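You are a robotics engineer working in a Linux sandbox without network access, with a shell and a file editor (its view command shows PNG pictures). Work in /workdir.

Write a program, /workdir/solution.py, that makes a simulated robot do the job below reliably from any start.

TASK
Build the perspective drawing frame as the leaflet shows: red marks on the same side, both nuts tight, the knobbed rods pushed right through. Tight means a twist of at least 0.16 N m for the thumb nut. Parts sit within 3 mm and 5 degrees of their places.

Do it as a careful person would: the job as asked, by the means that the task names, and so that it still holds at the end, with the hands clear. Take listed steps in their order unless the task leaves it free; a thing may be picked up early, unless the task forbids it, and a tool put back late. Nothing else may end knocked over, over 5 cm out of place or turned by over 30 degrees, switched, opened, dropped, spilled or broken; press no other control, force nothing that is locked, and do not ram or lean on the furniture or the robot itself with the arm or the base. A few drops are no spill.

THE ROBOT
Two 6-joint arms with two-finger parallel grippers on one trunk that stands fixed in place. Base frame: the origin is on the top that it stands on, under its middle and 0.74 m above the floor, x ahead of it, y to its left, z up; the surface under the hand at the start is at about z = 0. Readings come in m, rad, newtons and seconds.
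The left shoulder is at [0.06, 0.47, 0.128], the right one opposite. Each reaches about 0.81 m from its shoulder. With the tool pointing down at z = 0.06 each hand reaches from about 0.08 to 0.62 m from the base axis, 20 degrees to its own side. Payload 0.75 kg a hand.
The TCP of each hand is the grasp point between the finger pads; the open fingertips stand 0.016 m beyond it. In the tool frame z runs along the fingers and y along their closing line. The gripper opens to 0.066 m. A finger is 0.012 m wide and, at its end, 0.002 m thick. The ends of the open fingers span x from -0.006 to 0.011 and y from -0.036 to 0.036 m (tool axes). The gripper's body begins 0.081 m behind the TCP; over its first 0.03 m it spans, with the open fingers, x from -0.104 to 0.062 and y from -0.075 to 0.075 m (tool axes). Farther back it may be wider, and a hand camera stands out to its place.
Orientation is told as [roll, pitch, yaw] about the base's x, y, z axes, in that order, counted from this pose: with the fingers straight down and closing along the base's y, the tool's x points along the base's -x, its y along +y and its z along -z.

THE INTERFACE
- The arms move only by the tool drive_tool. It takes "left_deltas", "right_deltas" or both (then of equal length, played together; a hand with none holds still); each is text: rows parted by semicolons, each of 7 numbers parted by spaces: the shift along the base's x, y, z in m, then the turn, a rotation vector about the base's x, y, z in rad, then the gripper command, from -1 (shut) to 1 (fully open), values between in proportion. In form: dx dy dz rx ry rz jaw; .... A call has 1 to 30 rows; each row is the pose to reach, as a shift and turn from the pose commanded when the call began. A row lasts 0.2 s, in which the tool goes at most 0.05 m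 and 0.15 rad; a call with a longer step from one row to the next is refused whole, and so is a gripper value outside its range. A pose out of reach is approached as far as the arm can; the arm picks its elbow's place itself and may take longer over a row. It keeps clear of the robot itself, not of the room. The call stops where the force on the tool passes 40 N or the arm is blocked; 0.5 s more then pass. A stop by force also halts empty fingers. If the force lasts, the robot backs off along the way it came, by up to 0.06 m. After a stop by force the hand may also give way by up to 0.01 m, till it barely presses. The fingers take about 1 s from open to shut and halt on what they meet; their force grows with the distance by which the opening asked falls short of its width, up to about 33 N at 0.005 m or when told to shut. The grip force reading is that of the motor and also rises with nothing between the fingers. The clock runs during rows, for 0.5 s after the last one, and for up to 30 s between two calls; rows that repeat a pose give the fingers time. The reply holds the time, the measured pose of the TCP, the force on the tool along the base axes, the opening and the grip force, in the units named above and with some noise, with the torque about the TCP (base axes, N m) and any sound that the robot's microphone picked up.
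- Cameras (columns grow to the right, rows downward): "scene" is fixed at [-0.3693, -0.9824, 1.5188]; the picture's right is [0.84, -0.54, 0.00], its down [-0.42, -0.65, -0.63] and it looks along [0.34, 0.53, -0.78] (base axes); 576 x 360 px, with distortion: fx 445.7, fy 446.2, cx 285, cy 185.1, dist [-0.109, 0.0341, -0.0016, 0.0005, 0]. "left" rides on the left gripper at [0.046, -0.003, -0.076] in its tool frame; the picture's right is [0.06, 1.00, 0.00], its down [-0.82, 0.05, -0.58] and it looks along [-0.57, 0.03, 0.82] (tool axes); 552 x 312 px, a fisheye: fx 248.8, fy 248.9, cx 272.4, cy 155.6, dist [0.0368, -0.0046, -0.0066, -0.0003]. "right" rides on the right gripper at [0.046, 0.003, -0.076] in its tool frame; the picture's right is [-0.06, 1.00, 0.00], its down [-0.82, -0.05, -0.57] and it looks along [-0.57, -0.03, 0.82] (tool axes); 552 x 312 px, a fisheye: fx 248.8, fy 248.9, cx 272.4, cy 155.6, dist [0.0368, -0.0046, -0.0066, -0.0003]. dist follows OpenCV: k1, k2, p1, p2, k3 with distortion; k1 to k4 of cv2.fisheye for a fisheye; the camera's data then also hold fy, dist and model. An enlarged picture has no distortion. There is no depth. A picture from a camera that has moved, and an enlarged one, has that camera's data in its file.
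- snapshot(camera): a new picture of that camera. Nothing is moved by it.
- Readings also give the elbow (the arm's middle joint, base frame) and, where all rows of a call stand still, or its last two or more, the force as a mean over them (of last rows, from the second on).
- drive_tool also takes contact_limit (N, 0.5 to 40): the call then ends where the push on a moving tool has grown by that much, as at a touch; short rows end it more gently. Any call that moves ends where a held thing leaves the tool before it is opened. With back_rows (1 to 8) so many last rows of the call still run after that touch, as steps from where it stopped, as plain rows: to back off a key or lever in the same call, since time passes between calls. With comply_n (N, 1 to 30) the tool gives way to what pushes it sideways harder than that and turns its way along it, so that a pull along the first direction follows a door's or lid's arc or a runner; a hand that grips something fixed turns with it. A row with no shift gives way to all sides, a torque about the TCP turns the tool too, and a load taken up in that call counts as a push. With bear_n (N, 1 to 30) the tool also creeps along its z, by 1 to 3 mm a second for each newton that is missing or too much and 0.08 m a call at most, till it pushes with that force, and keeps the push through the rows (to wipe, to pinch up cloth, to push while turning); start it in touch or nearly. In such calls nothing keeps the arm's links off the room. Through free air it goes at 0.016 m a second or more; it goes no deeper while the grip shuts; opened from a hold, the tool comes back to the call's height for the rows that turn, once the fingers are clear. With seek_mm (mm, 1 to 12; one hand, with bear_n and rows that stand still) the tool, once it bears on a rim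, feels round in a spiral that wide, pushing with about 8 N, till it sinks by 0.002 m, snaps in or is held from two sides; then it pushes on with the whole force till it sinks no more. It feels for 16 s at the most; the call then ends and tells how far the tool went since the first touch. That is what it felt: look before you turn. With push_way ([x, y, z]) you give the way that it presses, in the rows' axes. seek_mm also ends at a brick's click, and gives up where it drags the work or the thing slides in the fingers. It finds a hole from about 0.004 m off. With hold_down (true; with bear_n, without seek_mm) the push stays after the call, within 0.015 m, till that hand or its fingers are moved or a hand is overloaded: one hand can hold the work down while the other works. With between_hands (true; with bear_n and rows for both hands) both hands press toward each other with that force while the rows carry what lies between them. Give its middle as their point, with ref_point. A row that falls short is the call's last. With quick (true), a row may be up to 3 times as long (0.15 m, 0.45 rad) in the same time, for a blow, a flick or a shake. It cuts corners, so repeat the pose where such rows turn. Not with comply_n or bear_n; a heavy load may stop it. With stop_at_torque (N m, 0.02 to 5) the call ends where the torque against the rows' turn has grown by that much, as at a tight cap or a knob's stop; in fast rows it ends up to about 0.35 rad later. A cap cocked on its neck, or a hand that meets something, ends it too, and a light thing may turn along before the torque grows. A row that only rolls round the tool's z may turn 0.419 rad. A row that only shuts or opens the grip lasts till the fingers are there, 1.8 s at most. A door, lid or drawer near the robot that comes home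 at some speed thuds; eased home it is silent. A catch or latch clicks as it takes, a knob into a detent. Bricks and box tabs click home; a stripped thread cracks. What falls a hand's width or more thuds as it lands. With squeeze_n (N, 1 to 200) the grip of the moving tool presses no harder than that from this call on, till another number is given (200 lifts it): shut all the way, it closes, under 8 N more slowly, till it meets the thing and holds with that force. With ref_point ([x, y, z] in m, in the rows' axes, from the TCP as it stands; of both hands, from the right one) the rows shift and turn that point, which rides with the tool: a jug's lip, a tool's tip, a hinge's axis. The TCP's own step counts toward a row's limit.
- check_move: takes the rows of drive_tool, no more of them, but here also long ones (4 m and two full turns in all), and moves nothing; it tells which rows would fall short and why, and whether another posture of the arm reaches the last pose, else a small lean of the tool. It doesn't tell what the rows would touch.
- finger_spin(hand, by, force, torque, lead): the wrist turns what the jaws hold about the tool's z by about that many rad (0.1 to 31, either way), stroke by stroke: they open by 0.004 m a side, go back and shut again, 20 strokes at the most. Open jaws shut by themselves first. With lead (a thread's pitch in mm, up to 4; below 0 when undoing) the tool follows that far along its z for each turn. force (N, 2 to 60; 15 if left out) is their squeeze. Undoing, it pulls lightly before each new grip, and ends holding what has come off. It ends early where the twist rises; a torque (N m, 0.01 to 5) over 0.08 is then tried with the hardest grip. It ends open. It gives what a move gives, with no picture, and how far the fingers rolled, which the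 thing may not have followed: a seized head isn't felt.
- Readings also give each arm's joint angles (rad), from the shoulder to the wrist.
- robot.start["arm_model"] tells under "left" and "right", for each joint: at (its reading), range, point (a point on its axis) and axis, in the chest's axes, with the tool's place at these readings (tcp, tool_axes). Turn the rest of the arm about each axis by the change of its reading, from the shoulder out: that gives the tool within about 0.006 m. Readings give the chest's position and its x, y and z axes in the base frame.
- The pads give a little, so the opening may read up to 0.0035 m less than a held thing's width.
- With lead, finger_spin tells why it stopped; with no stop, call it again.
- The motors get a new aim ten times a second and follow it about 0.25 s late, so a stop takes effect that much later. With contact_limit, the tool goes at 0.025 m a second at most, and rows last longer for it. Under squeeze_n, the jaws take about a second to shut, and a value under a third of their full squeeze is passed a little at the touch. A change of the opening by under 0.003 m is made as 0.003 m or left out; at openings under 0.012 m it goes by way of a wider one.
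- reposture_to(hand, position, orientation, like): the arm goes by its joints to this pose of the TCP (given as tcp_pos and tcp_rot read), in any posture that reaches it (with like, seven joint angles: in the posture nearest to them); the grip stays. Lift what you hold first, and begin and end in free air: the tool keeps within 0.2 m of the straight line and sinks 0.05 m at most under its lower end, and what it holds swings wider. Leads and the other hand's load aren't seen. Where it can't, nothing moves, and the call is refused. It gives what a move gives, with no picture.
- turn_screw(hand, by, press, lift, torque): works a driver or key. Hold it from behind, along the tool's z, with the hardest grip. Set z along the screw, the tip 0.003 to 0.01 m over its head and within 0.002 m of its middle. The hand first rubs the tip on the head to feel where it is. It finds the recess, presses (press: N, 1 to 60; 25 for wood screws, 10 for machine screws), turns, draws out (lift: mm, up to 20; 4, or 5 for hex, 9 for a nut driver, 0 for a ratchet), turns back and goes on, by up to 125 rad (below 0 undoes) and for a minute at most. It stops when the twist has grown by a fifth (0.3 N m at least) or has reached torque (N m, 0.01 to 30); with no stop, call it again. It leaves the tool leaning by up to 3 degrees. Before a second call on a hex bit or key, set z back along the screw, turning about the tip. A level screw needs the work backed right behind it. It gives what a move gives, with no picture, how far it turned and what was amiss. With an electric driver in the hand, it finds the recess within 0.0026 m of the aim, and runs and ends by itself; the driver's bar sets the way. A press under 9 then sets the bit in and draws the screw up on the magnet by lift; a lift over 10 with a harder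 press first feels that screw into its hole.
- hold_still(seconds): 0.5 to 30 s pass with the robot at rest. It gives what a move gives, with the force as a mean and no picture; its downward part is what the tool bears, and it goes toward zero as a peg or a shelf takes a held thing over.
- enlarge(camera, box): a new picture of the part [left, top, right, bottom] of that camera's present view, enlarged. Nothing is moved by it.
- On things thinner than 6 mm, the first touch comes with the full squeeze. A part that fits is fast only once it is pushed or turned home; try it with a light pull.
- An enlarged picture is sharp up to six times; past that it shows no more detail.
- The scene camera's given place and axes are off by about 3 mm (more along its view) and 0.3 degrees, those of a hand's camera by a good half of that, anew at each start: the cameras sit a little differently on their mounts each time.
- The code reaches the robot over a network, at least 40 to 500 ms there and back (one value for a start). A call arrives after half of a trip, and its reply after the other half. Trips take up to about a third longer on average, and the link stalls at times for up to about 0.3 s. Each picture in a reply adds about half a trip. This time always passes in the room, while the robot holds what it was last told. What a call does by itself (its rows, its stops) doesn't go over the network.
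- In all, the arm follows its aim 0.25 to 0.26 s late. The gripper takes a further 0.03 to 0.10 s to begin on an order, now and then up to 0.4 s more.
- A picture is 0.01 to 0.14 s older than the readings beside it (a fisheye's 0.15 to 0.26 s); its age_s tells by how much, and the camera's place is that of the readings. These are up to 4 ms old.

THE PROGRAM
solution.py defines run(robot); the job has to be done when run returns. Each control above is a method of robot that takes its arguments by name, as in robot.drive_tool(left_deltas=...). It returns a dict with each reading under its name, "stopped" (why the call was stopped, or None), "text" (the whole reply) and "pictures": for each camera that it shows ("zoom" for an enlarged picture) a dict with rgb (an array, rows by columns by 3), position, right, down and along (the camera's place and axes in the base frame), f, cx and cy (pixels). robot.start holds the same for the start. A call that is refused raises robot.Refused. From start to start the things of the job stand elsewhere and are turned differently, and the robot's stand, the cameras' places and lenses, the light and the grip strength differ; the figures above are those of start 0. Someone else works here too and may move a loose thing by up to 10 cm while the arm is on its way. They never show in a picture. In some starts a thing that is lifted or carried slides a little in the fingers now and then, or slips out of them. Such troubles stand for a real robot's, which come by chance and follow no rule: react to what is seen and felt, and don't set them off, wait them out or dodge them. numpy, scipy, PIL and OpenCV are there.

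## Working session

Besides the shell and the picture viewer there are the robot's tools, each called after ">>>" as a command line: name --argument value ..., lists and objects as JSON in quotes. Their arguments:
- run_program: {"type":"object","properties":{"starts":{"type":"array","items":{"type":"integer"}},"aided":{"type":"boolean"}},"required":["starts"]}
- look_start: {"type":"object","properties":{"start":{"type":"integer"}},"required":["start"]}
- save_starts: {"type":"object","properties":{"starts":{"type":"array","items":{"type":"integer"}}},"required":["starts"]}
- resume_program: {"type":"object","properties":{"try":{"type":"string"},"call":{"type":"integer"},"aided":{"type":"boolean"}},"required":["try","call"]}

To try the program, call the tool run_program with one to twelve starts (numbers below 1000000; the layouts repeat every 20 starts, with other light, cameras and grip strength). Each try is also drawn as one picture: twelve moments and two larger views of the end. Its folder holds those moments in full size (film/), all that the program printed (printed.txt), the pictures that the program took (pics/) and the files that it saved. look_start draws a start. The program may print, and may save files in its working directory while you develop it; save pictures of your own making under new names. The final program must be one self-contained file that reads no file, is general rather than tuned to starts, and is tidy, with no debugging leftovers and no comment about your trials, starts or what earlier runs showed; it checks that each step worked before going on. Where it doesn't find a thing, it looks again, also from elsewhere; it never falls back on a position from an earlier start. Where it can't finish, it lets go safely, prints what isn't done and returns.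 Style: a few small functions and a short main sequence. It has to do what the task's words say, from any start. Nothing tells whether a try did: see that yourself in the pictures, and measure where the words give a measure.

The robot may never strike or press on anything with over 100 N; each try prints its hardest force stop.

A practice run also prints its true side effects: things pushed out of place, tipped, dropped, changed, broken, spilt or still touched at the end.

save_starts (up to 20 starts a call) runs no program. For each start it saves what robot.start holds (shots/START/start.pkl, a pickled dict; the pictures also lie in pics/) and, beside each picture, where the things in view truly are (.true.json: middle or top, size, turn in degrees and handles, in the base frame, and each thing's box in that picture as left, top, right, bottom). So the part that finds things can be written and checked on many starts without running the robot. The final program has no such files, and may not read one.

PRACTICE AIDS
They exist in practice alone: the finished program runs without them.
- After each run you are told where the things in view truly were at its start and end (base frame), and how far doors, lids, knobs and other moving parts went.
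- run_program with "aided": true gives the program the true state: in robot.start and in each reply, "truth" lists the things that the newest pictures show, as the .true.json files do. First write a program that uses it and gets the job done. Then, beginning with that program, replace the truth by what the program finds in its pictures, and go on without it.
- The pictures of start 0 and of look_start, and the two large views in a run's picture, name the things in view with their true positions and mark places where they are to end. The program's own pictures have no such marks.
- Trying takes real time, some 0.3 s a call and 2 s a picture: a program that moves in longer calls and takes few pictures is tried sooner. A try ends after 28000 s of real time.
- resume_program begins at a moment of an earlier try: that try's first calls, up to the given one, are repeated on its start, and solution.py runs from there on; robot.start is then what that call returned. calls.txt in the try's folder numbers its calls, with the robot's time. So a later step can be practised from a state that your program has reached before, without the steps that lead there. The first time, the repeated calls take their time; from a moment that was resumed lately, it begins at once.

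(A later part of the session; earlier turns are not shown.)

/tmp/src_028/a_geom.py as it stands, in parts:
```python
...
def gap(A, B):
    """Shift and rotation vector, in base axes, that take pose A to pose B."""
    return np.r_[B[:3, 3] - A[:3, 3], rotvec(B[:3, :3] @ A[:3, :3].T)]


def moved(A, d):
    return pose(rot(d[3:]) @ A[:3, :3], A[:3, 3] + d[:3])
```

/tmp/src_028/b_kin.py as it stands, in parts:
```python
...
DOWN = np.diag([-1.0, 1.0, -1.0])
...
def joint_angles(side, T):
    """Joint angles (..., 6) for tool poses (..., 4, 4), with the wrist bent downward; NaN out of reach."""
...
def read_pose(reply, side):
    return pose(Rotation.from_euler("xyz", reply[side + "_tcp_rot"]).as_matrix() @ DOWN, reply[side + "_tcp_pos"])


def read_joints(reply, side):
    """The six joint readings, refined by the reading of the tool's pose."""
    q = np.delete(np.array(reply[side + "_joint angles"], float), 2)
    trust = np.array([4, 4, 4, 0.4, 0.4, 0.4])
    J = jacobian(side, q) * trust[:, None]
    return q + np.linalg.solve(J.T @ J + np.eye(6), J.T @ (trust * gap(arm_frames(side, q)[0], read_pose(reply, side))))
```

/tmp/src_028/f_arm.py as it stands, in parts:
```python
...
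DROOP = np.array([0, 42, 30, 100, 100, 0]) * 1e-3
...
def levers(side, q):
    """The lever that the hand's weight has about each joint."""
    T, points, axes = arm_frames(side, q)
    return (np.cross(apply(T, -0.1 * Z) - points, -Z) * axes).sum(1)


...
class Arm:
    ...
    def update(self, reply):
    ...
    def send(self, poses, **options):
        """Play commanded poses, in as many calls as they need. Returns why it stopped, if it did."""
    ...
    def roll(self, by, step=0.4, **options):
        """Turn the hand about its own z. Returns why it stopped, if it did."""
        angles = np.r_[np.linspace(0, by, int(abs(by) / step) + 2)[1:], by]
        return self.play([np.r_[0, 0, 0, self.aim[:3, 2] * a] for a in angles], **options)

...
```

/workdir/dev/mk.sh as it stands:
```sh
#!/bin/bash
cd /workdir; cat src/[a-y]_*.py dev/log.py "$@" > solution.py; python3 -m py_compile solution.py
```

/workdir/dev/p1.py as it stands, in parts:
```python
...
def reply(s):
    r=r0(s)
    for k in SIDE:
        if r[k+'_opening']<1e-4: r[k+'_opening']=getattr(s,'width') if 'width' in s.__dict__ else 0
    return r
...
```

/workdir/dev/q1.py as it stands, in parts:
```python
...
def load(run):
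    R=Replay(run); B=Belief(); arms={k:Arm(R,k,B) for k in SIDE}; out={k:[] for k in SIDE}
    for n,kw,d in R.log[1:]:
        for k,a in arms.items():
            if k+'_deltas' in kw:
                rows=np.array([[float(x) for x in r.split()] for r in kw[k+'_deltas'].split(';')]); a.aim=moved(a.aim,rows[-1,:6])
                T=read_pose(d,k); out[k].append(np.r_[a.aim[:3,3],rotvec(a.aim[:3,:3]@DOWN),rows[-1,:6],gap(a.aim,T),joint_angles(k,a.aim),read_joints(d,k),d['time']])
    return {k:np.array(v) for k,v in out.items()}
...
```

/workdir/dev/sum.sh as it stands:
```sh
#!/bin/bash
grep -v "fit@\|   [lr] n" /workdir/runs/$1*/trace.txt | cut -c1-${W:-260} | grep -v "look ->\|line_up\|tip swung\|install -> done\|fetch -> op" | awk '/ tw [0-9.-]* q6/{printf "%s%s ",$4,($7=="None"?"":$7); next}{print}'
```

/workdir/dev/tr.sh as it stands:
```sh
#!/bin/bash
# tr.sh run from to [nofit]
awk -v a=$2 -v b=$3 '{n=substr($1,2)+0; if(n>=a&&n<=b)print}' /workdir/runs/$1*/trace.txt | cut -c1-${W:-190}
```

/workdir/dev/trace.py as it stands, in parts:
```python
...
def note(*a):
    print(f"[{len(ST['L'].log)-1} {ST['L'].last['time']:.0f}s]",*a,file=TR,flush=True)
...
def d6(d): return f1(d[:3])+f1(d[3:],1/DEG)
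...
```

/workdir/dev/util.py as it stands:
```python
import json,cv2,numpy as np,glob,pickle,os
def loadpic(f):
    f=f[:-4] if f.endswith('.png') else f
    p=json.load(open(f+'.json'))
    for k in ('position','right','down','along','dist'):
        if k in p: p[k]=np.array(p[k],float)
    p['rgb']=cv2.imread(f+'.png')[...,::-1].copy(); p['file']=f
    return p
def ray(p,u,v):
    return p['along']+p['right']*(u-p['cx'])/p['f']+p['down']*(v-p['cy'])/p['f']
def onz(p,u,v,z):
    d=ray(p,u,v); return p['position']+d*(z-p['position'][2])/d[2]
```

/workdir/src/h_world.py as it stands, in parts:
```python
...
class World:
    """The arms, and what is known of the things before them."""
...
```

```bash
cd /workdir/dev; cat > cmd.py.txt <<'E'
E
rm cmd.py.txt; cat > q0.py <<'E'
from base import *
L=pickle.load(open(glob.glob(f'/workdir/runs/{sys.argv[1]}*/log.pkl')[0],'rb')); s=sys.argv[2]; a,b=map(int,sys.argv[3:5])
aim=read_pose(L[0][2],s); aim[:3,:3]=DOWN
for i,(n,k,r) in enumerate(L):
    if s+'_deltas' in k:
        rows=np.array([[float(x) for x in t.split()] for t in k[s+'_deltas'].split(';')]); aim=moved(aim,rows[-1,:6]); T=read_pose(r,s)
        if a<=i<=b or (r['stopped'] and i<b): q=read_joints(r,s); print(i,(T[:3,3]*1e3).round(),'meas-cmd',(gap(aim,T)/U).round(1),'dq',((q-joint_angles(s,aim))*1e3).round(),'droop',(DROOP*levers(s,q)*1e3).round(),(r['stopped'] or '')[28:50])
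        if r['stopped']: aim=T
E
python3 q0.py 028_start243 right 600 620
```

```text
237 [ 244. -101.   49.] meas-cmd [-73.9 -33.7  -7.   -5.2   4.   -7.8] dq [ 128. -141.  218. -104.  -12.  336.] droop [ 0. 16.  8. -1.  2. -0.] ): the force on the to
248 [250. -96.  49.] meas-cmd [-72.4 -31.9  -8.4  -3.8   4.3  -8.1] dq [ 115. -141.  234.  -60.  -43.  294.] droop [ 0. 17.  8. -1.  2.  0.] ): the force on the to
259 [257. -92.  49.] meas-cmd [-83.6 -11.8  -5.4  -2.7   4.   -4.9] dq [ 151. -126.  204.  -44.  -45.  263.] droop [ 0. 17.  8. -1.  2. -0.] ): the force on the to
270 [262. -89.  49.] meas-cmd [-83.6 -13.1  -4.9  -3.    4.5  -5.5] dq [ 146. -129.  209.  -42.  -43.  269.] droop [ 0. 17.  8. -1.  2.  0.] ): the force on the to
573 [264. -78. 196.] meas-cmd [ 0.3  4.6 -0.2 -0.  -0.3 34.4] dq [   6.   41.  -59.   -2.   53. -594.] droop [ 0. 19.  9. -1. -0. -0.] d): the torque grew by
600 [ 541. -199.   78.] meas-cmd [-3.2  1.3  1.5 -1.7  0.2  0.5] dq [ 14.   8. -21. -26.  30.   8.] droop [ 0. 23.  9. -1. -0. -0.] 
602 [ 536. -190.   51.] meas-cmd [ 0.2 -2.2  3.6 -1.8 -0.3  0.7] dq [  7.   8. -28. -30.  32.   0.] droop [ 0. 23.  9. -1. -0. -0.] 
603 [ 537. -190.   53.] meas-cmd [ 0.3 -2.1  3.9 -1.6 -0.2  0.8] dq [  6.   7. -28. -27.  32.  -4.] droop [ 0. 23.  9. -1. -0. -0.] 
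604 [ 538. -191.   55.] meas-cmd [ 0.2 -2.6  4.3 -1.8 -0.3  0.9] dq [  7.   4. -22. -31.  28.  -4.] droop [ 0. 23.  9. -1. -0. -0.] 
606 [ 539. -190.   18.] meas-cmd [-0.8 -2.9  3.6 -1.7 -0.1  0.7] dq [  6.   1. -16. -27.  28.  -1.] droop [ 0. 23.  9. -1. -0.  0.] 
607 [ 538. -188.   18.] meas-cmd [-2.1 -1.8  3.7 -1.6  0.3  0.8] dq [  7.   3. -18. -23.  33.  -1.] droop [ 0. 23.  9. -1. -0. -0.] 
608 [ 534. -190.   55.] meas-cmd [ -5.5  -2.9 -17.5  -2.7   2.2   0.8] dq [  9.  38. -12. -23.  31.  -1.] droop [ 0. 23.  9. -1. -1.  0.] 
609 [125.  81. 196.] meas-cmd [-1.3  0.6 -0.7 -1.2  0.9  1.8] dq [ -8.  19. -34.  31.  37. -43.] droop [ 0. 22. 10.  0.  4. -0.] 
610 [151.  12.  86.] meas-cmd [-1.5 -0.6  5.3 -0.5  1.2  1.1] dq [ -5.   1. -20.  20.  31. -29.] droop [ 0. 21.  9. -0. -0.  0.] 
612 [156.  14.  59.] meas-cmd [ 2.6 -1.1  5.7 -0.6  1.1  0.9] dq [-12.   3. -25.  17.  39. -33.] droop [ 0. 21.  9. -0.  0.  0.] 
613 [155.  13.  62.] meas-cmd [ 1.5 -1.8  5.1 -0.5  1.   0.9] dq [-11.  -1. -15.  19.  31. -32.] droop [ 0. 21.  9. -0.  0.  0.] 
614 [156.  13.  63.] meas-cmd [ 1.7 -1.3  3.9 -0.4  1.2  0.8] dq [-12.   2. -16.  22.  28. -34.] droop [ 0. 21.  9. -0.  0. -0.] 
615 [156.  12.  57.] meas-cmd [-0.4 -1.6 -2.9 -1.3  1.6  0.9] dq [-10.  17. -20.  27.  32. -33.] droop [ 0. 20.  9. -0.  0. -0.] 
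616 [158.  23.  71.] meas-cmd [-2.2 -6.2 -5.7 -2.   1.8  1. ] dq [ -8.  12.  -4.  27.  35. -32.] droop [ 0. 21.  9. -0.  1.  0.] 
617 [158.  24.  71.] meas-cmd [-2.2 -5.9 -5.4 -2.   1.7  1. ] dq [ -8.  13.  -5.  27.  35. -32.] droop [ 0. 21.  9. -0.  1.  0.] 
618 [159.  30. 142.] meas-cmd [ -0.6  -2.8 -11.6  -2.7   1.8   0.8] dq [-10.  35. -23.  26.  44. -27.] droop [ 0. 21.  9. -1.  1. -0.] 
619 [ 237. -341.  324.] meas-cmd [0.8 4.8 6.3 0.4 1.3 1.1] dq [ -3.  28. -43.  22.  33. -14.] droop [ 0.  9.  9. -1.  1. -0.] 
620 [ 183. -416.  304.] meas-cmd [1.2 1.3 8.8 0.9 1.  0.9] dq [-27.  24. -43.  25.  32. -33.] droop [ 0.  5.  8. -1.  0. -0.] 
```

```bash
cd /workdir; cat > /tmp/m_x.py <<'E'
def main(L):
    w=World(L); a=w.arms[1]
    def show(t): note(t,d6(gap(a.aim,read_pose(a.reply,'right'))),'t',a.reply['time'],a.reply['text'].split('\n')[-2:])
    def rep(T):
        a.update(L.reposture_to(hand='right',position=list(T[:3,3]),orientation=list(Rotation.from_matrix(T[:3,:3]@DOWN).as_euler('xyz')),like=a.reply['right_joint angles'])); a.aim=T
    show('start'); A=a.aim.copy(); rep(A); show('rep same')
    for d in ((0.03,0,0,0,0,0),(0,0,0.03,0,0,0),(0,0,-0.03,0,0.1,0.2)):
        B=moved(A,np.array(d))
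        a.send([B]); show('out'); a.send([A]); show('back drive'); a.send([B]); show('out'); rep(A); show('back rep'); a.send([A]); show('still')
    a.roll(2.5); show('rolled'); rep(a.aim); show('rep'); a.jaw=0.03; a.roll(-5); show('rolled'); rep(a.aim); show('rep'); note(a.opening,a.hand.q)
    print(a.reply['text'][:1500])
E
dev/mk.sh dev/trace.py /tmp/m_x.py; cat /tmp/o1 /tmp/o2
```

```text
262 calls 28 cpu 65 boa 3/0 | sta 1/-0 | res 4/0 | rai 2/1 | lea 3/-0 | nut 4 | nut 5 | pos 4/-1 z-1 
230 calls 26 cpu 47 boa 3/-0 | sta 5/-0 | res 7/-0 | rai 3/-1 | lea 7/-1 | nut 3 | nut 6 | pos 7/-1 z-1 
231 calls 27 cpu 49 boa 3/-0 | sta 4/0 | res 1/0 | rai 1/1 | lea 3/1 | nut 3 | nut 5 | pos 2/-1 z-1 
```

>>> run_program --starts '[262]'

```text
start 262: the program ran to its end; ended at 23 s after 20 calls; force stops 0; side effects: none; picture: runs/032_start262/film.png
truly, at the start (base frame, m): weighted base board middle [0.334, -0.016, 0.019], turned -81.0 degrees; drilled upright middle [0.275, 0.359, 0.09], turned -57.0 degrees; drilled upright middle [0.31, 0.305, 0.09], turned -57.0 degrees; plain grid rod middle [0.213, 0.322, 0.085], turned -57.0 degrees; plain grid rod middle [0.237, 0.285, 0.085], turned -57.0 degrees; plain grid rod middle [0.262, 0.247, 0.085], turned -57.0 degrees; sight post middle [0.508, 0.033, 0.031], turned 1.0 degrees; peep sight middle [0.29, 0.208, 0.043], turned -57.0 degrees; knobbed grid rod middle [0.334, -0.307, 0.02], turned -171.0 degrees; knobbed grid rod middle [0.384, -0.299, 0.02], turned -171.0 degrees; head rail middle [0.118, -0.235, 0.008], turned 95.0 degrees; thumb nut middle [0.468, -0.188, 0.009], turned 154.0 degrees; thumb nut middle [0.505, -0.277, 0.009], turned 102.0 degrees; notched rest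 middle [0.359, -0.3, 0.012], turned -81.0 degrees; drilled stand middle [0.284, 0.282, 0.015], turned -57.0 degrees; leaflet middle [0.643, -0.002, 0.133], turned -91.0 degrees
truly, at the end (base frame, m): weighted base board middle [0.334, -0.016, 0.019], turned -81.0 degrees; drilled upright middle [0.275, 0.359, 0.09], turned -57.0 degrees; drilled upright middle [0.31, 0.305, 0.09], turned -57.0 degrees; plain grid rod middle [0.213, 0.322, 0.085], turned -57.0 degrees; plain grid rod middle [0.237, 0.285, 0.085], turned -57.0 degrees; plain grid rod middle [0.262, 0.247, 0.085], turned -57.0 degrees; sight post middle [0.508, 0.033, 0.031], turned 1.0 degrees; peep sight middle [0.29, 0.208, 0.043], turned -57.0 degrees; knobbed grid rod middle [0.334, -0.307, 0.02], turned -171.0 degrees; knobbed grid rod middle [0.384, -0.299, 0.02], turned -171.0 degrees; head rail middle [0.118, -0.235, 0.008], turned 95.0 degrees; thumb nut middle [0.468, -0.188, 0.009], turned 154.0 degrees; thumb nut middle [0.505, -0.277, 0.009], turned 102.0 degrees; notched rest middle [0.359, -0.3, 0.012], turned -81.0 degrees; drilled stand middle [0.284, 0.282, 0.015], turned -57.0 degrees; leaflet middle [0.643, -0.002, 0.133], turned -91.0 degrees
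time: 23.3
left_tcp_pos: [0.3408, 0.0928, 0.2525]
left_tcp_rot: [0.021, 0.012, -0.007]
left_force: [0.2, -1.0, 1.1]
left_torque: [-0.02, 0.02, 0.0]
left_opening: 0.0659
left_grasp_force: 0.1
left_joint angles: [0.932, 0.459, 0.0, 0.836, -0.002, 1.871, 0.923]
left_elbow: [0.1711, 0.3198, 0.371]
right_tcp_pos: [0.3638, -0.2021, 0.2154]
right_tcp_rot: [0.03, -0.007, 2.511]
right_force: [3.9, 3.9, 0.9]
right_torque: [-0.08, 0.02, 0.08]
right_opening: 0.0301
right_grasp_force: 0.0
right_joint angles: [0.723, 0.176, 0.0, 1.389, 0.0, 1.607, -1.791]
right_elbow: [0.143, -0.3971, 0.4129]
chest position: [-0.0001, -0.0002, 0.1278]
chest axes: [[1.0, 0.0, 0.0], [0.0, 1.0, 0.0], [0.0, 0.0, 1.0]]
```

```bash
cd /workdir; cut -c1-110 runs/032_start262/trace.txt;  cat /tmp/o1 /tmp/o2
```

```text
[0 0s] start (-0.2 -0.3 -9.5)(-0.8 1.0 0.4) t 0.0 ['chest position: [-0.0001, -0.0002, 0.1278]', 'chest axes: 
[1 1s] rep same (-0.9 -0.8 -9.5)(-1.0 1.2 0.3) t 0.8 ['chest position: [-0.0001, -0.0002, 0.1278]', 'chest axe
[2 2s] out (-2.1 -1.1 -9.5)(-0.9 1.3 -0.3) t 1.6 ['chest position: [-0.0001, -0.0002, 0.1278]', 'chest axes: [
[3 2s] back drive (3.2 1.2 -11.5)(-1.1 1.4 0.2) t 2.4 ['chest position: [-0.0001, -0.0002, 0.1278]', 'chest ax
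[4 3s] out (-3.7 -1.2 -9.7)(-0.9 1.3 -0.3) t 3.2 ['chest position: [-0.0001, -0.0002, 0.1278]', 'chest axes: [
[5 4s] back rep (2.8 0.7 -10.9)(-1.1 1.5 0.2) t 4.1 ['chest position: [-0.0001, -0.0002, 0.1278]', 'chest axes
[6 5s] still (2.3 0.3 -11.3)(-1.1 1.5 0.2) t 4.9 ['chest position: [-0.0001, -0.0002, 0.1278]', 'chest axes: [
[7 6s] out (0.4 -1.2 -12.7)(-1.2 1.6 0.1) t 5.6 ['chest position: [-0.0001, -0.0002, 0.1278]', 'chest axes: [[
[8 6s] back drive (2.5 0.7 -9.2)(-1.0 1.4 0.1) t 6.4 ['chest position: [-0.0001, -0.0002, 0.1278]', 'chest axe
[9 7s] out (0.7 -1.4 -11.4)(-1.1 1.5 0.1) t 7.2 ['chest position: [-0.0001, -0.0002, 0.1278]', 'chest axes: [[
[10 8s] back rep (2.2 0.4 -9.9)(-1.1 1.4 0.1) t 8.1 ['chest position: [-0.0001, -0.0002, 0.1278]', 'chest axes
[11 9s] still (2.1 0.4 -10.5)(-1.1 1.4 0.1) t 8.9 ['chest position: [-0.0001, -0.0002, 0.1278]', 'chest axes: 
[12 10s] out (-0.1 0.2 -2.2)(-0.4 0.0 -0.3) t 9.9 ['chest position: [-0.0001, -0.0002, 0.1278]', 'chest axes: 
[13 11s] back drive (-0.2 -2.3 -16.2)(-1.4 2.0 0.2) t 10.9 ['chest position: [-0.0001, -0.0002, 0.1278]', 'che
[14 12s] out (0.3 0.2 -3.0)(-0.4 0.0 -0.3) t 11.9 ['chest position: [-0.0001, -0.0002, 0.1278]', 'chest axes: 
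[15 13s] back rep (-0.2 -1.5 -16.8)(-1.5 2.2 0.3) t 12.8 ['chest position: [-0.0001, -0.0002, 0.1278]', 'chest
[16 14s] still (0.2 -1.5 -15.5)(-1.5 2.0 0.3) t 13.6 ['chest position: [-0.0001, -0.0002, 0.1278]', 'chest axe
[17 16s] rolled (-0.1 -0.3 -14.2)(-1.2 1.8 9.6) t 15.6 ['chest position: [-0.0001, -0.0002, 0.1278]', 'chest a
[18 21s] rep (0.0 -1.2 -12.9)(-1.5 1.5 -0.7) t 20.8 ['chest position: [-0.0001, -0.0002, 0.1278]', 'chest axes
[19 22s] rolled (-0.1 -1.0 -12.8)(-0.2 2.3 72.9) t 21.6 ['chest position: [-0.0001, -0.0002, 0.1278]', 'chest 
[20 23s] rep (-0.2 0.8 -12.2)(-1.1 1.3 0.6) t 23.3 ['chest position: [-0.0001, -0.0002, 0.1278]', 'chest axes:
[20 23s] 0.0301 [ 0.7  0.2  1.4  0.   1.6 -1.8]
[20 23s] cpu 0.1329580210000001
262 calls 28 cpu 65 boa 3/0 | sta 1/-0 | res 4/0 | rai 2/1 | lea 3/-0 | nut 4 | nut 5 | pos 4/-1 z-1 
276 calls 28 cpu 62 boa 13/-1!! | sta 15/-1!! | res 7/-0 | rai 3/-0 | lea 14/-1 | nut 8 | nut 9!! | pos 14/-2 z-1!! 
230 calls 26 cpu 47 boa 3/-0 | sta 5/-0 | res 7/-0 | rai 3/-1 | lea 7/-1 | nut 3 | nut 6 | pos 7/-1 z-1 
231 calls 27 cpu 49 boa 3/-0 | sta 4/0 | res 1/0 | rai 1/1 | lea 3/1 | nut 3 | nut 5 | pos 2/-1 z-1 
```

```bash
cd /workdir; W=150 dev/sum.sh 028_start244 | grep -v "found\|finds\|pull" | tail -22;  W=165 dev/tr.sh 028_start244 178 196 | grep -v "fit@.*\(rod\|peep\)" | sed 's/moved //' | head -40; cat /tmp/o1 /tmp/o2 | tail -n +3
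```

```text
[32 90s] closer nut (453.0 -95.2 -0.2) 21
[34 96s] closer nut (519.4 -139.8 0.1) 10
[34 96s] bring_board 
[154 320s] install ===== upright
[154 320s] fetch upright (295.5 443.5 80.3) yaw -55.5 z (-0.0 0.0 1.0) by left tilt 16 w 26 cost 0.5 cpu 83
[176 382s] peck upright (-17.6 -8.8 5.5)
[181 395s] peck upright (-17.4 -9.3 5.0)
[186 408s] peck upright (-18.3 -11.5 4.9)
[186 408s] TROUBLE in enter a pose is out of the left arm's reach
[188 411s] TROUBLE in install a pose is out of the left arm's reach
[188 411s] recover keep=True
[188 411s] install ===== upright
[188 411s] TROUBLE in install the upright cannot be brought to its seat as it is held
[188 411s] recover keep=False
[191 422s] TROUBLE in recover the upright or its seat cannot be seen
[193 424s] cpu 90.373376127
[178 388s]    l n10 to (303.3 -47.3 161.2) miss (-8.3 15.2 -3.8)(2.3 0.8 0.2) F(3.6 -5.6 5.9) op 25.7  
[179 391s]    l n10 to (303.3 -47.3 161.2) miss (-7.5 14.4 -4.2)(2.1 0.9 -0.2) F(5.2 -7.1 7.7) op 25.7  
[179 391s] line_up -> (-19.1 -9.1 23.8)
[180 391s]    fit@180 board 1.00x110 (0.2 -0.3 0.2)(-0.0 -0.1 -0.0) 
[180 391s]    fit@180 upright 0.87x215 (0.3 -1.4 0.8)(-2.4 -0.6 0.1) 
[180 391s] look -> True off (-14.9 -8.3 24.4)(-0.5 -0.2 -0.1)
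[181 395s]    l n15 to (303.5 -47.9 151.4) miss (-8.6 14.7 5.0)(1.2 0.5 -0.1) F(0.4 0.7 11.3) op 25.7 push 
[181 395s] peck upright (-17.4 -9.3 5.0)
[182 398s]    l n10 to (303.5 -47.9 160.4) miss (-7.5 17.1 -4.5)(2.3 1.0 0.1) F(3.2 -1.7 6.3) op 25.7  
[183 401s]    l n10 to (303.5 -47.9 160.4) miss (-7.1 16.6 -5.0)(2.5 1.0 -0.1) F(4.7 -5.4 10.1) op 25.7  
[184 403s]    l n10 to (303.5 -47.9 160.4) miss (-7.1 17.3 -5.2)(2.6 1.0 0.1) F(3.2 -1.7 12.1) op 25.7  
[184 403s] line_up -> (-22.9 -8.8 22.9)
[185 403s]    fit@185 board 1.00x101 (0.4 -0.1 0.0)(0.0 -0.1 -0.0) 
[185 403s]    fit@185 upright 0.93x220 (0.3 -2.5 1.8)(-4.4 -0.4 0.3) 
[185 403s] look -> True off (-14.8 -8.5 24.5)(-0.7 -1.7 0.3)
[186 408s]    l n15 to (303.6 -48.9 149.7) miss (-8.9 18.6 4.9)(1.6 0.8 -0.1) F(-2.4 5.2 14.2) op 25.7 push 
[186 408s] peck upright (-18.3 -11.5 4.9)
[186 408s] TROUBLE in line_up a pose is out of the left arm's reach
[186 408s] TROUBLE in enter a pose is out of the left arm's reach
[187 409s]    l n1 to (294.7 -30.3 154.6) miss (-3.9 12.6 -3.9)(2.1 0.6 0.2) F(2.8 -2.0 16.5) op 25.9 push 
[188 411s]    l n6 to (290.9 -17.7 184.6) miss (-13.0 16.1 -34.0)(5.6 2.8 -0.6) F(-3.0 7.4 -2.6) op 25.9 push 
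[188 411s] TROUBLE in install a pose is out of the left arm's reach
[188 411s] recover keep=True
[188 411s] install ===== upright
[188 411s] TROUBLE in install the upright cannot be brought to its seat as it is held
[188 411s] recover keep=False
[190 422s]    l n41 to (295.4 444.8 177.7) miss (25.9 19.2 6.1)(1.4 5.3 -0.1) F(3.6 0.0 0.8) op 25.9  
[191 422s]    fit@191 stand 0.96x69 (2.4 -2.3 1.7)(-0.3 -0.3 0.1) 
[191 422s]    fit@191 upright 0.26x251 (-0.7 0.2 1.6)(1.9 1.7 0.7) REJECTED
[191 422s]    fit@191 upright 0.35x215 (9.2 -14.1 2.3)(-8.7 -5.8 1.8) REJECTED
[191 422s] look -> False off (-12.4 24.6 59.5)(-3.6 4.6 -0.2)
[191 422s] TROUBLE in recover the upright or its seat cannot be seen
[192 424s]    l n5 to (295.4 444.5 177.7) miss (21.3 14.3 4.5)(1.3 4.7 0.1) F(3.6 0.3 1.5) op 25.9  
[193 424s]    fit@193 stand 1.00x74 (-0.3 0.4 0.1)(0.0 0.0 0.0) 
[193 424s]    fit@193 upright 0.27x246 (-0.3 -1.3 1.6)(0.8 1.4 0.9) REJECTED
[193 424s]    fit@193 upright 0.26x235 (3.0 -5.5 3.5)(-3.5 -1.4 1.2) REJECTED
[193 424s] look -> False off (-6.8 19.3 58.9)(-3.1 3.7 0.1)
[193 424s] cpu 90.373376127
230 calls 26 cpu 47 boa 3/-0 | sta 5/-0 | res 7/-0 | rai 3/-1 | lea 7/-1 | nut 3 | nut 6 | pos 7/-1 z-1 
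231 calls 27 cpu 49 boa 3/-0 | sta 4/0 | res 1/0 | rai 1/1 | lea 3/1 | nut 3 | nut 5 | pos 2/-1 z-1 
232 calls 26 cpu 49 boa 1/-1 | sta 2/-0 | res 2/0 | rai 2/0 | lea 2/0 | nut 4 | nut 4 | pos 2/0 z-1 
```

```bash
cd /workdir; pgrep -fa sb.py; cat /tmp/o1 /tmp/o2 | cut -c1-160 | tail -40; wc -l src/*.py dev/trace.py
```

```text
262 calls 28 cpu 65 boa 3/0 | sta 1/-0 | res 4/0 | rai 2/1 | lea 3/-0 | nut 4 | nut 5 | pos 4/-1 z-1 
276 calls 28 cpu 62 boa 13/-1!! | sta 15/-1!! | res 7/-0 | rai 3/-0 | lea 14/-1 | nut 8 | nut 9!! | pos 14/-2 z-1!! 
241 calls 28 cpu 58 boa 6/-0 | sta 4/0 | res 7/0 | rai 6/0 | lea 3/-1 | nut 9 | nut 8 | pos 4/-0 z-1 
230 calls 26 cpu 47 boa 3/-0 | sta 5/-0 | res 7/-0 | rai 3/-1 | lea 7/-1 | nut 3 | nut 6 | pos 7/-1 z-1 
231 calls 27 cpu 49 boa 3/-0 | sta 4/0 | res 1/0 | rai 1/1 | lea 3/1 | nut 3 | nut 5 | pos 2/-1 z-1 
232 calls 26 cpu 49 boa 1/-1 | sta 2/-0 | res 2/0 | rai 2/0 | lea 2/0 | nut 4 | nut 4 | pos 2/0 z-1 
    91 src/a_geom.py
    72 src/b_kin.py
   156 src/c_shape.py
   146 src/d_parts.py
   364 src/e_vision.py
   213 src/f_arm.py
    70 src/g_room.py
   235 src/h_world.py
   104 src/i_carry.py
   173 src/j_board.py
   360 src/k_build.py
    41 src/l_check.py
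    89 src/m_main.py
   108 dev/trace.py
  2222 total
```

```bash
cd /workdir; cat src/a_geom.py src/b_kin.py src/f_arm.py
```

```text
import collections
import functools
import itertools
import math

import cv2
import numpy as np
from scipy.linalg import block_diag
from scipy.spatial import ConvexHull
from scipy.spatial.transform import Rotation

MM = 0.001
DEG = math.pi / 180
X, Y, Z = np.eye(3)


# ---------------------------------------------------------------- geometry

def unit(v):
    v = np.asarray(v, float)
    return v / (np.linalg.norm(v, axis=-1, keepdims=True) + 1e-12)


def norm(v):
    return float(np.linalg.norm(v))


def rot(v):
    return cv2.Rodrigues(np.asarray(v, float))[0]


def rotvec(R):
    return Rotation.from_matrix(R).as_rotvec()


def pose(R=None, p=(0, 0, 0)):
    T = np.eye(4)
    if R is not None:
        T[:3, :3] = R
    T[:3, 3] = p
    return T


def shift(p):
    return pose(None, p)


def turn(v):
    return pose(rot(v))


def twist(d):
    return pose(rot(d[3:]), d[:3])


def inv(T):
    return pose(T[:3, :3].T, -T[:3, :3].T @ T[:3, 3])


def apply(T, P):
    return np.asarray(P, float) @ T[:3, :3].T + T[:3, 3]


def wrap(a):
    return (a + math.pi) % (2 * math.pi) - math.pi


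def yaw_of(T):
    return math.atan2(T[1, 0], T[0, 0])


def flat(x, y, yaw, z=0.0):
    return pose(rot(Z * yaw), (x, y, z))


def angle(a, b):
    return math.atan2(norm(np.cross(a, b)), float(np.dot(a, b)))


def swing(a, b):
    """The shortest turn that takes direction a to direction b."""
    return rot(unit(np.cross(a, b)) * angle(a, b))


def gap(A, B):
    """Shift and rotation vector, in base axes, that take pose A to pose B."""
    return np.r_[B[:3, 3] - A[:3, 3], rotvec(B[:3, :3] @ A[:3, :3].T)]


def moved(A, d):
    return pose(rot(d[3:]) @ A[:3, :3], A[:3, 3] + d[:3])


# ---------------------------------------------------------------- the arms' geometry

DOWN = np.diag([-1.0, 1.0, -1.0])
SIDE = {"left": -1, "right": 1}
UPPER_ARM, ELBOW_BEND, FOREARM, HAND_LENGTH = 0.30594, 0.19740, 0.300, 0.1997
JOINT_LOW = np.array([-1.2, -1.4, 0.4, -2.6, 0.1, -3.054])
JOINT_HIGH = np.array([2.2, 1.222, 2.9, 2.6, 2.199, 3.054])
LENS = np.array([0.046, 0.0, -0.076])


def shoulder(side):
    return np.array([0.06, -0.47 * SIDE[side], 0.128])


def arm_frames(side, q):
    """Tool pose, and a point and the axis of each joint, for six joint angles."""
    s = SIDE[side]
    R1 = rot(Z * s * q[0])
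    elbow = shoulder(side) + R1 @ rot(Y * (q[1] + ELBOW_BEND)) @ Z * UPPER_ARM
    R3 = R1 @ rot(Y * (q[1] + q[2]))
    wrist = elbow + R3[:, 2] * FOREARM
    R4 = R3 @ rot(Z * s * q[3])
    R6 = R4 @ rot(Y * q[4]) @ rot(Z * s * q[5])
    points = np.array([shoulder(side), shoulder(side), elbow, wrist, wrist, wrist])
    axes = np.array([Z * s, R1[:, 1], R1[:, 1], R3[:, 2] * s, R4[:, 1], R6[:, 2] * s])
    return pose(R6, wrist + R6[:, 2] * HAND_LENGTH), points, axes


def jacobian(side, q):
    T, points, axes = arm_frames(side, q)
    return np.vstack([np.cross(axes, T[:3, 3] - points).T, axes.T])


def joint_angles(side, T):
    """Joint angles (..., 6) for tool poses (..., 4, 4), with the wrist bent downward; NaN out of reach."""
    s = SIDE[side]
    w = T[..., :3, 3] - T[..., :3, 2] * HAND_LENGTH - shoulder(side)
    heading, far = np.arctan2(w[..., 1], w[..., 0]), np.linalg.norm(w, axis=-1)
    with np.errstate(invalid="ignore"):
        lift = np.arccos((UPPER_ARM ** 2 + far ** 2 - FOREARM ** 2) / (2 * UPPER_ARM * far))
        fold = np.arccos((far ** 2 - UPPER_ARM ** 2 - FOREARM ** 2) / (2 * UPPER_ARM * FOREARM))
    upper = np.arccos(w[..., 2] / far) - lift
    ch, sh, cf, sf = np.cos(heading), np.sin(heading), np.cos(upper + fold), np.sin(upper + fold)
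    back = np.stack([ch * cf, sh * cf, -sf, -sh, ch, 0 * ch, ch * sf, sh * sf, cf], -1)
    M = back.reshape(*ch.shape, 3, 3) @ T[..., :3, :3]
    roll, spin = np.arctan2(M[..., 1, 2], M[..., 0, 2]), np.arctan2(M[..., 2, 1], -M[..., 2, 0])
    pitch = np.arccos(np.clip(M[..., 2, 2], -1, 1))
    return np.stack([s * heading, upper - ELBOW_BEND, fold + ELBOW_BEND, s * roll, pitch, s * spin], -1)


def leeway(q):
    """How far each joint is from its limits, and the wrist from standing right over the shoulder."""
    out = UPPER_ARM * np.sin(q[..., 1:2] + ELBOW_BEND) + FOREARM * np.sin(q[..., 1:2] + q[..., 2:3])
    return np.nan_to_num(np.concatenate([np.minimum(q - JOINT_LOW, JOINT_HIGH - q), 5 * (out - 0.06)], -1), nan=-1)


def within_limits(q, margin):
    return leeway(q).min(-1) > margin


def read_pose(reply, side):
    return pose(Rotation.from_euler("xyz", reply[side + "_tcp_rot"]).as_matrix() @ DOWN, reply[side + "_tcp_pos"])


def read_joints(reply, side):
    """The six joint readings, refined by the reading of the tool's pose."""
    q = np.delete(np.array(reply[side + "_joint angles"], float), 2)
    trust = np.array([4, 4, 4, 0.4, 0.4, 0.4])
    J = jacobian(side, q) * trust[:, None]
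    return q + np.linalg.solve(J.T @ J + np.eye(6), J.T @ (trust * gap(arm_frames(side, q)[0], read_pose(reply, side))))


# ---------------------------------------------------------------- one arm

OPEN = 0.066
RUN_UP = 0.014
DROOP = np.array([0, 42, 30, 100, 100, 0]) * 1e-3
STIFFNESS = np.array([82.0, 205.0, 236.0, 54.0, 68.0, 23.0])


class Trouble(Exception):
    """A step did not work out."""


def levers(side, q):
    """The lever that the hand's weight has about each joint."""
    T, points, axes = arm_frames(side, q)
    return (np.cross(apply(T, -0.1 * Z) - points, -Z) * axes).sum(1)


def dead_band(side, q):
    """How far friction makes each joint trail its command."""
    return np.array([5, max(30 * abs(levers(side, q)[1]) - 2.5, 4), 7, 1.5, 1.5, 4]) * 1e-3


class Hand(Body):
    """The true pose of a hand, from its joint readings and from what these are off by."""

    jitter = spread(0.15, 0.03)

    def __init__(self, side):
        super().__init__(side + " hand")
        self.side, self.error, self.q = side, np.zeros(10), np.zeros(6)

    def error_basis(self, q):
        """Joint errors for each unknown: six offsets, and sag in step with the hand's weight."""
        load = levers(self.side, q) / (1, 0.4, 0.3, 0.1, 0.1, 1)
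        return np.hstack([np.eye(6), np.diag(load)[:, 1:5]])

    def read(self, q):
        self.q, self.true_q = q, q + self.error_basis(q) @ self.error
        self.T = arm_frames(self.side, self.true_q)[0]

    def reading_for(self, true_q):
        return true_q - self.error_basis(true_q) @ self.error

    def rates(self):
        R = self.T[:3, :3]
        return block_diag(R.T, R.T) @ jacobian(self.side, self.true_q) @ self.error_basis(self.q)

    def correct(self, change):
        self.error = self.error + change
        self.read(self.q)


class Arm:
    """Drives one arm, allowing for the friction and softness of its joints."""

    def __init__(self, robot, side, belief):
        self.robot, self.side, self.belief = robot, side, belief
        self.hand, self.sag, self.sag_doubt = Hand(side), np.zeros(6), 1.0
        mount = inv(read_pose(robot.start, side)) @ camera_pose(robot.start["pictures"][side])
        self.camera = Body("camera", T=mount, parent=self.hand)
        belief.reset(self.hand, np.diag(np.array([1.5, 1.5, 1.5, 2, 2, 2, 0.8, 0.8, 0.8, 0.8]) * DEG) ** 2)
        belief.reset(self.camera, spread(2, 0.2))
        self.jaw, self.held = OPEN, None
        self.hand.read(read_joints(robot.start, side))
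        self.update(robot.start)
        self.resume()
        self.aim[:3, :3] = DOWN if self.aim[:3, :3].ravel() @ DOWN.ravel() > 2.99 else self.aim[:3, :3]

    def update(self, reply):
        self.reply, self.opening = reply, reply[self.side + "_opening"]
        self.force = np.array(reply[self.side + "_force"], float)
        q = read_joints(reply, self.side)
        travel = norm(q - self.hand.q)
        self.belief.loosen(self.hand, np.diag([1] * 6 + [0] * 4) * (0.12 * DEG) ** 2 * (travel + 0.01))
        self.sag_doubt += 10 * travel
        self.hand.read(q)
        self.hand.shape = hand_shape(round(self.opening / MM * 2) / 2)

    @property
    def holding(self):
        return self.held is not None and self.opening > 0.0015

    def joints_for(self, T):
        """Joint angles for a pose; at a joint's limit, the hand stays up to six degrees nearer to its present turn."""
        back = unit(gap(T, self.hand.T)[3:]) * DEG
        for degrees in range(7):
            q = joint_angles(self.side, moved(T, np.r_[0, 0, 0, back * degrees]))
            if within_limits(q, 0.02):
                return q
        raise Trouble(f"a pose is out of the {self.side} arm's reach")

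    def play(self, rows, **options):
        text = "; ".join(" ".join(f"{v:.5f}" for v in (*row, self.jaw / OPEN * 2 - 1)) for row in rows)
        self.update(self.robot.drive_tool(**{self.side + "_deltas": text}, **options))
        self.aim = moved(self.aim, rows[-1])
        if self.reply["stopped"]:
            self.resume()
        return self.reply["stopped"]

    def send(self, poses, **options):
        """Play commanded poses, in as many calls as they need. Returns why it stopped, if it did."""
        rows, last = [], self.aim
        for T in poses:
            d = gap(last, T)
            count = int(max(norm(d[:3]) / 0.045, norm(d[3:]) / 0.14)) + 1
            rows += [moved(last, d * (k + 1) / count) for k in range(count)]
            last = T
        for first in range(0, len(rows), 30):
            if self.play([gap(self.aim, T) for T in rows[first:first + 30]], **options):
                break
        return self.reply["stopped"]

    def roll(self, by, step=0.4, **options):
        """Turn the hand about its own z. Returns why it stopped, if it did."""
        angles = np.r_[np.linspace(0, by, int(abs(by) / step) + 2)[1:], by]
        return self.play([np.r_[0, 0, 0, self.aim[:3, 2] * a] for a in angles], **options)

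    @property
    def rolled(self):
        return SIDE[self.side] * self.hand.q[5]

    @property
    def twist(self):
        """The torque with which the hand turns about its z, the wrist's friction included."""
        return -float(self.hand.T[:3, 2] @ self.reply[self.side + "_torque"])

    def droop(self, q):
        return DROOP * levers(self.side, q) + self.sag

    def resume(self):
        """Take up the commanded pose anew, after the robot has chosen it by itself."""
        self.aim = arm_frames(self.side, self.hand.q - self.droop(self.hand.q))[0]

    def follow(self, joints, push=None):
        """Go through true joint angles, leading each joint by its dead band and by its share of a push.
        Without a push, the hand is taken to be free, and what it misses its goal by is allowed for from then on."""
        last, run, poses = self.hand.q.copy(), np.zeros(6), []
        band = dead_band(self.side, last)
        rest = 0.5 * np.clip(joint_angles(self.side, self.aim) + self.droop(last) - last, -band, band)
        for q, wrench in zip(map(self.hand.reading_for, joints), np.broadcast_to(0.0 if push is None else push, (len(joints), 6))):
            step = (q - last) * (np.abs(q - last) > 1e-3)
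            run, last = np.where(step * run < 0, step, run + step), last + step
            lead = np.where(run, np.sign(run) * dead_band(self.side, q), rest) + jacobian(self.side, q).T @ wrench / STIFFNESS
            poses.append(arm_frames(self.side, q + lead - self.droop(q))[0])
        stopped = self.send(poses + poses[-1:])
        if push is None and not stopped:
            gain = self.sag_doubt / (self.sag_doubt + 1)
            self.sag = self.sag + gain * (np.abs(run) > 0.7 * RUN_UP) * np.clip(self.hand.q - q, -0.02, 0.02)
            self.sag_doubt = gain + 0.2
        return stopped

    def line(self, start, end, step):
        """Joint angles along a straight way that ends gently."""
        d = gap(start, end)
        count = int(max(norm(d[:3]) / step, norm(d[3:]) / (4 * step))) + 1
        return [self.joints_for(moved(start, d * k / count)) for k in (*range(1, count), count - 0.3, count)]

    def go(self, joints, push=None):
        """A move that has to go through."""
        stopped = self.follow(joints, push)
        if stopped:
            raise Trouble(f"the {self.side} arm was stopped: {stopped}")

    def glide(self, T, step=0.008, push=None):
        self.go(self.line(self.hand.T, T, step), push)

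    def run_up(self, T, back):
        """Joint angles that lead to a pose from a shift farther back, such that no joint has to start from rest at the end."""
        goal = self.joints_for(T)
        run = goal - self.joints_for(shift(back) @ T)
        run = np.where(run > -1e-3, np.maximum(run, RUN_UP), np.minimum(run, -RUN_UP))
        return self.line(self.hand.T, shift(back) @ T, 0.01) + [goal - run * share for share in (1, 1, 0.65, 0.3, 0.1, 0)]

    def settle(self, T, back, tip=(0, 0, 0)):
        """Come to a pose from farther back, and again till the tip (in the hand's axes) is close to its line."""
        for _ in range(3):
            self.go(self.run_up(T, back))
            if norm(np.cross(apply(T, tip) - apply(self.hand.T, tip), unit(back))) < 1.6 * MM:
                break

    def thrust(self, T, back, end, step, push=np.zeros(6)):
        """Come to a pose from farther back, and go on to the end pose without a halt."""
        self.go(self.run_up(T, back) + self.line(T, end, step), push)

    def rise(self, height):
        """Go up to this height, drawing in toward the shoulder as far as the reach asks."""
        up = shift(Z * max(height - self.hand.T[2, 3], 0)) @ self.hand.T
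        inward = (shoulder(self.side) - up[:3, 3]) * (1, 1, 0)
        poses = [shift(inward * share) @ up for share in np.arange(0, 0.5, 0.05)]
        self.glide(next((T for T in poses if within_limits(joint_angles(self.side, T), 0.1)), self.hand.T), 0.02)

    def relax(self):
        """Stop pressing on whatever the hand touches."""
        self.follow([self.hand.true_q], np.zeros(6))

    def grip(self, width, **options):
        self.jaw = float(np.clip(width, 0, OPEN))
        self.send([self.aim], **options)

    def picture(self, point, half_angle):
        """An enlarged picture from the hand's camera toward a point."""
        ray = unit(apply(inv(self.camera.world), point))
        lens = self.robot.start["pictures"][self.side]
        height, width = lens["rgb"].shape[:2]
        u, v = unit(ray[:2]) * angle(ray, Z) * lens["f"] + (lens["cx"], lens["cy"])
        half = half_angle * lens["f"]
        u, v = np.clip(u, half, width - half), np.clip(v, 4, height - 4)
        tall = min(half, v, height - v)
        box = [int(round(k)) for k in (u - half, v - tall, u + half, v + tall)]
        return View(self.robot.enlarge(camera=self.side, box=box)["pictures"]["zoom"], self.camera)
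```

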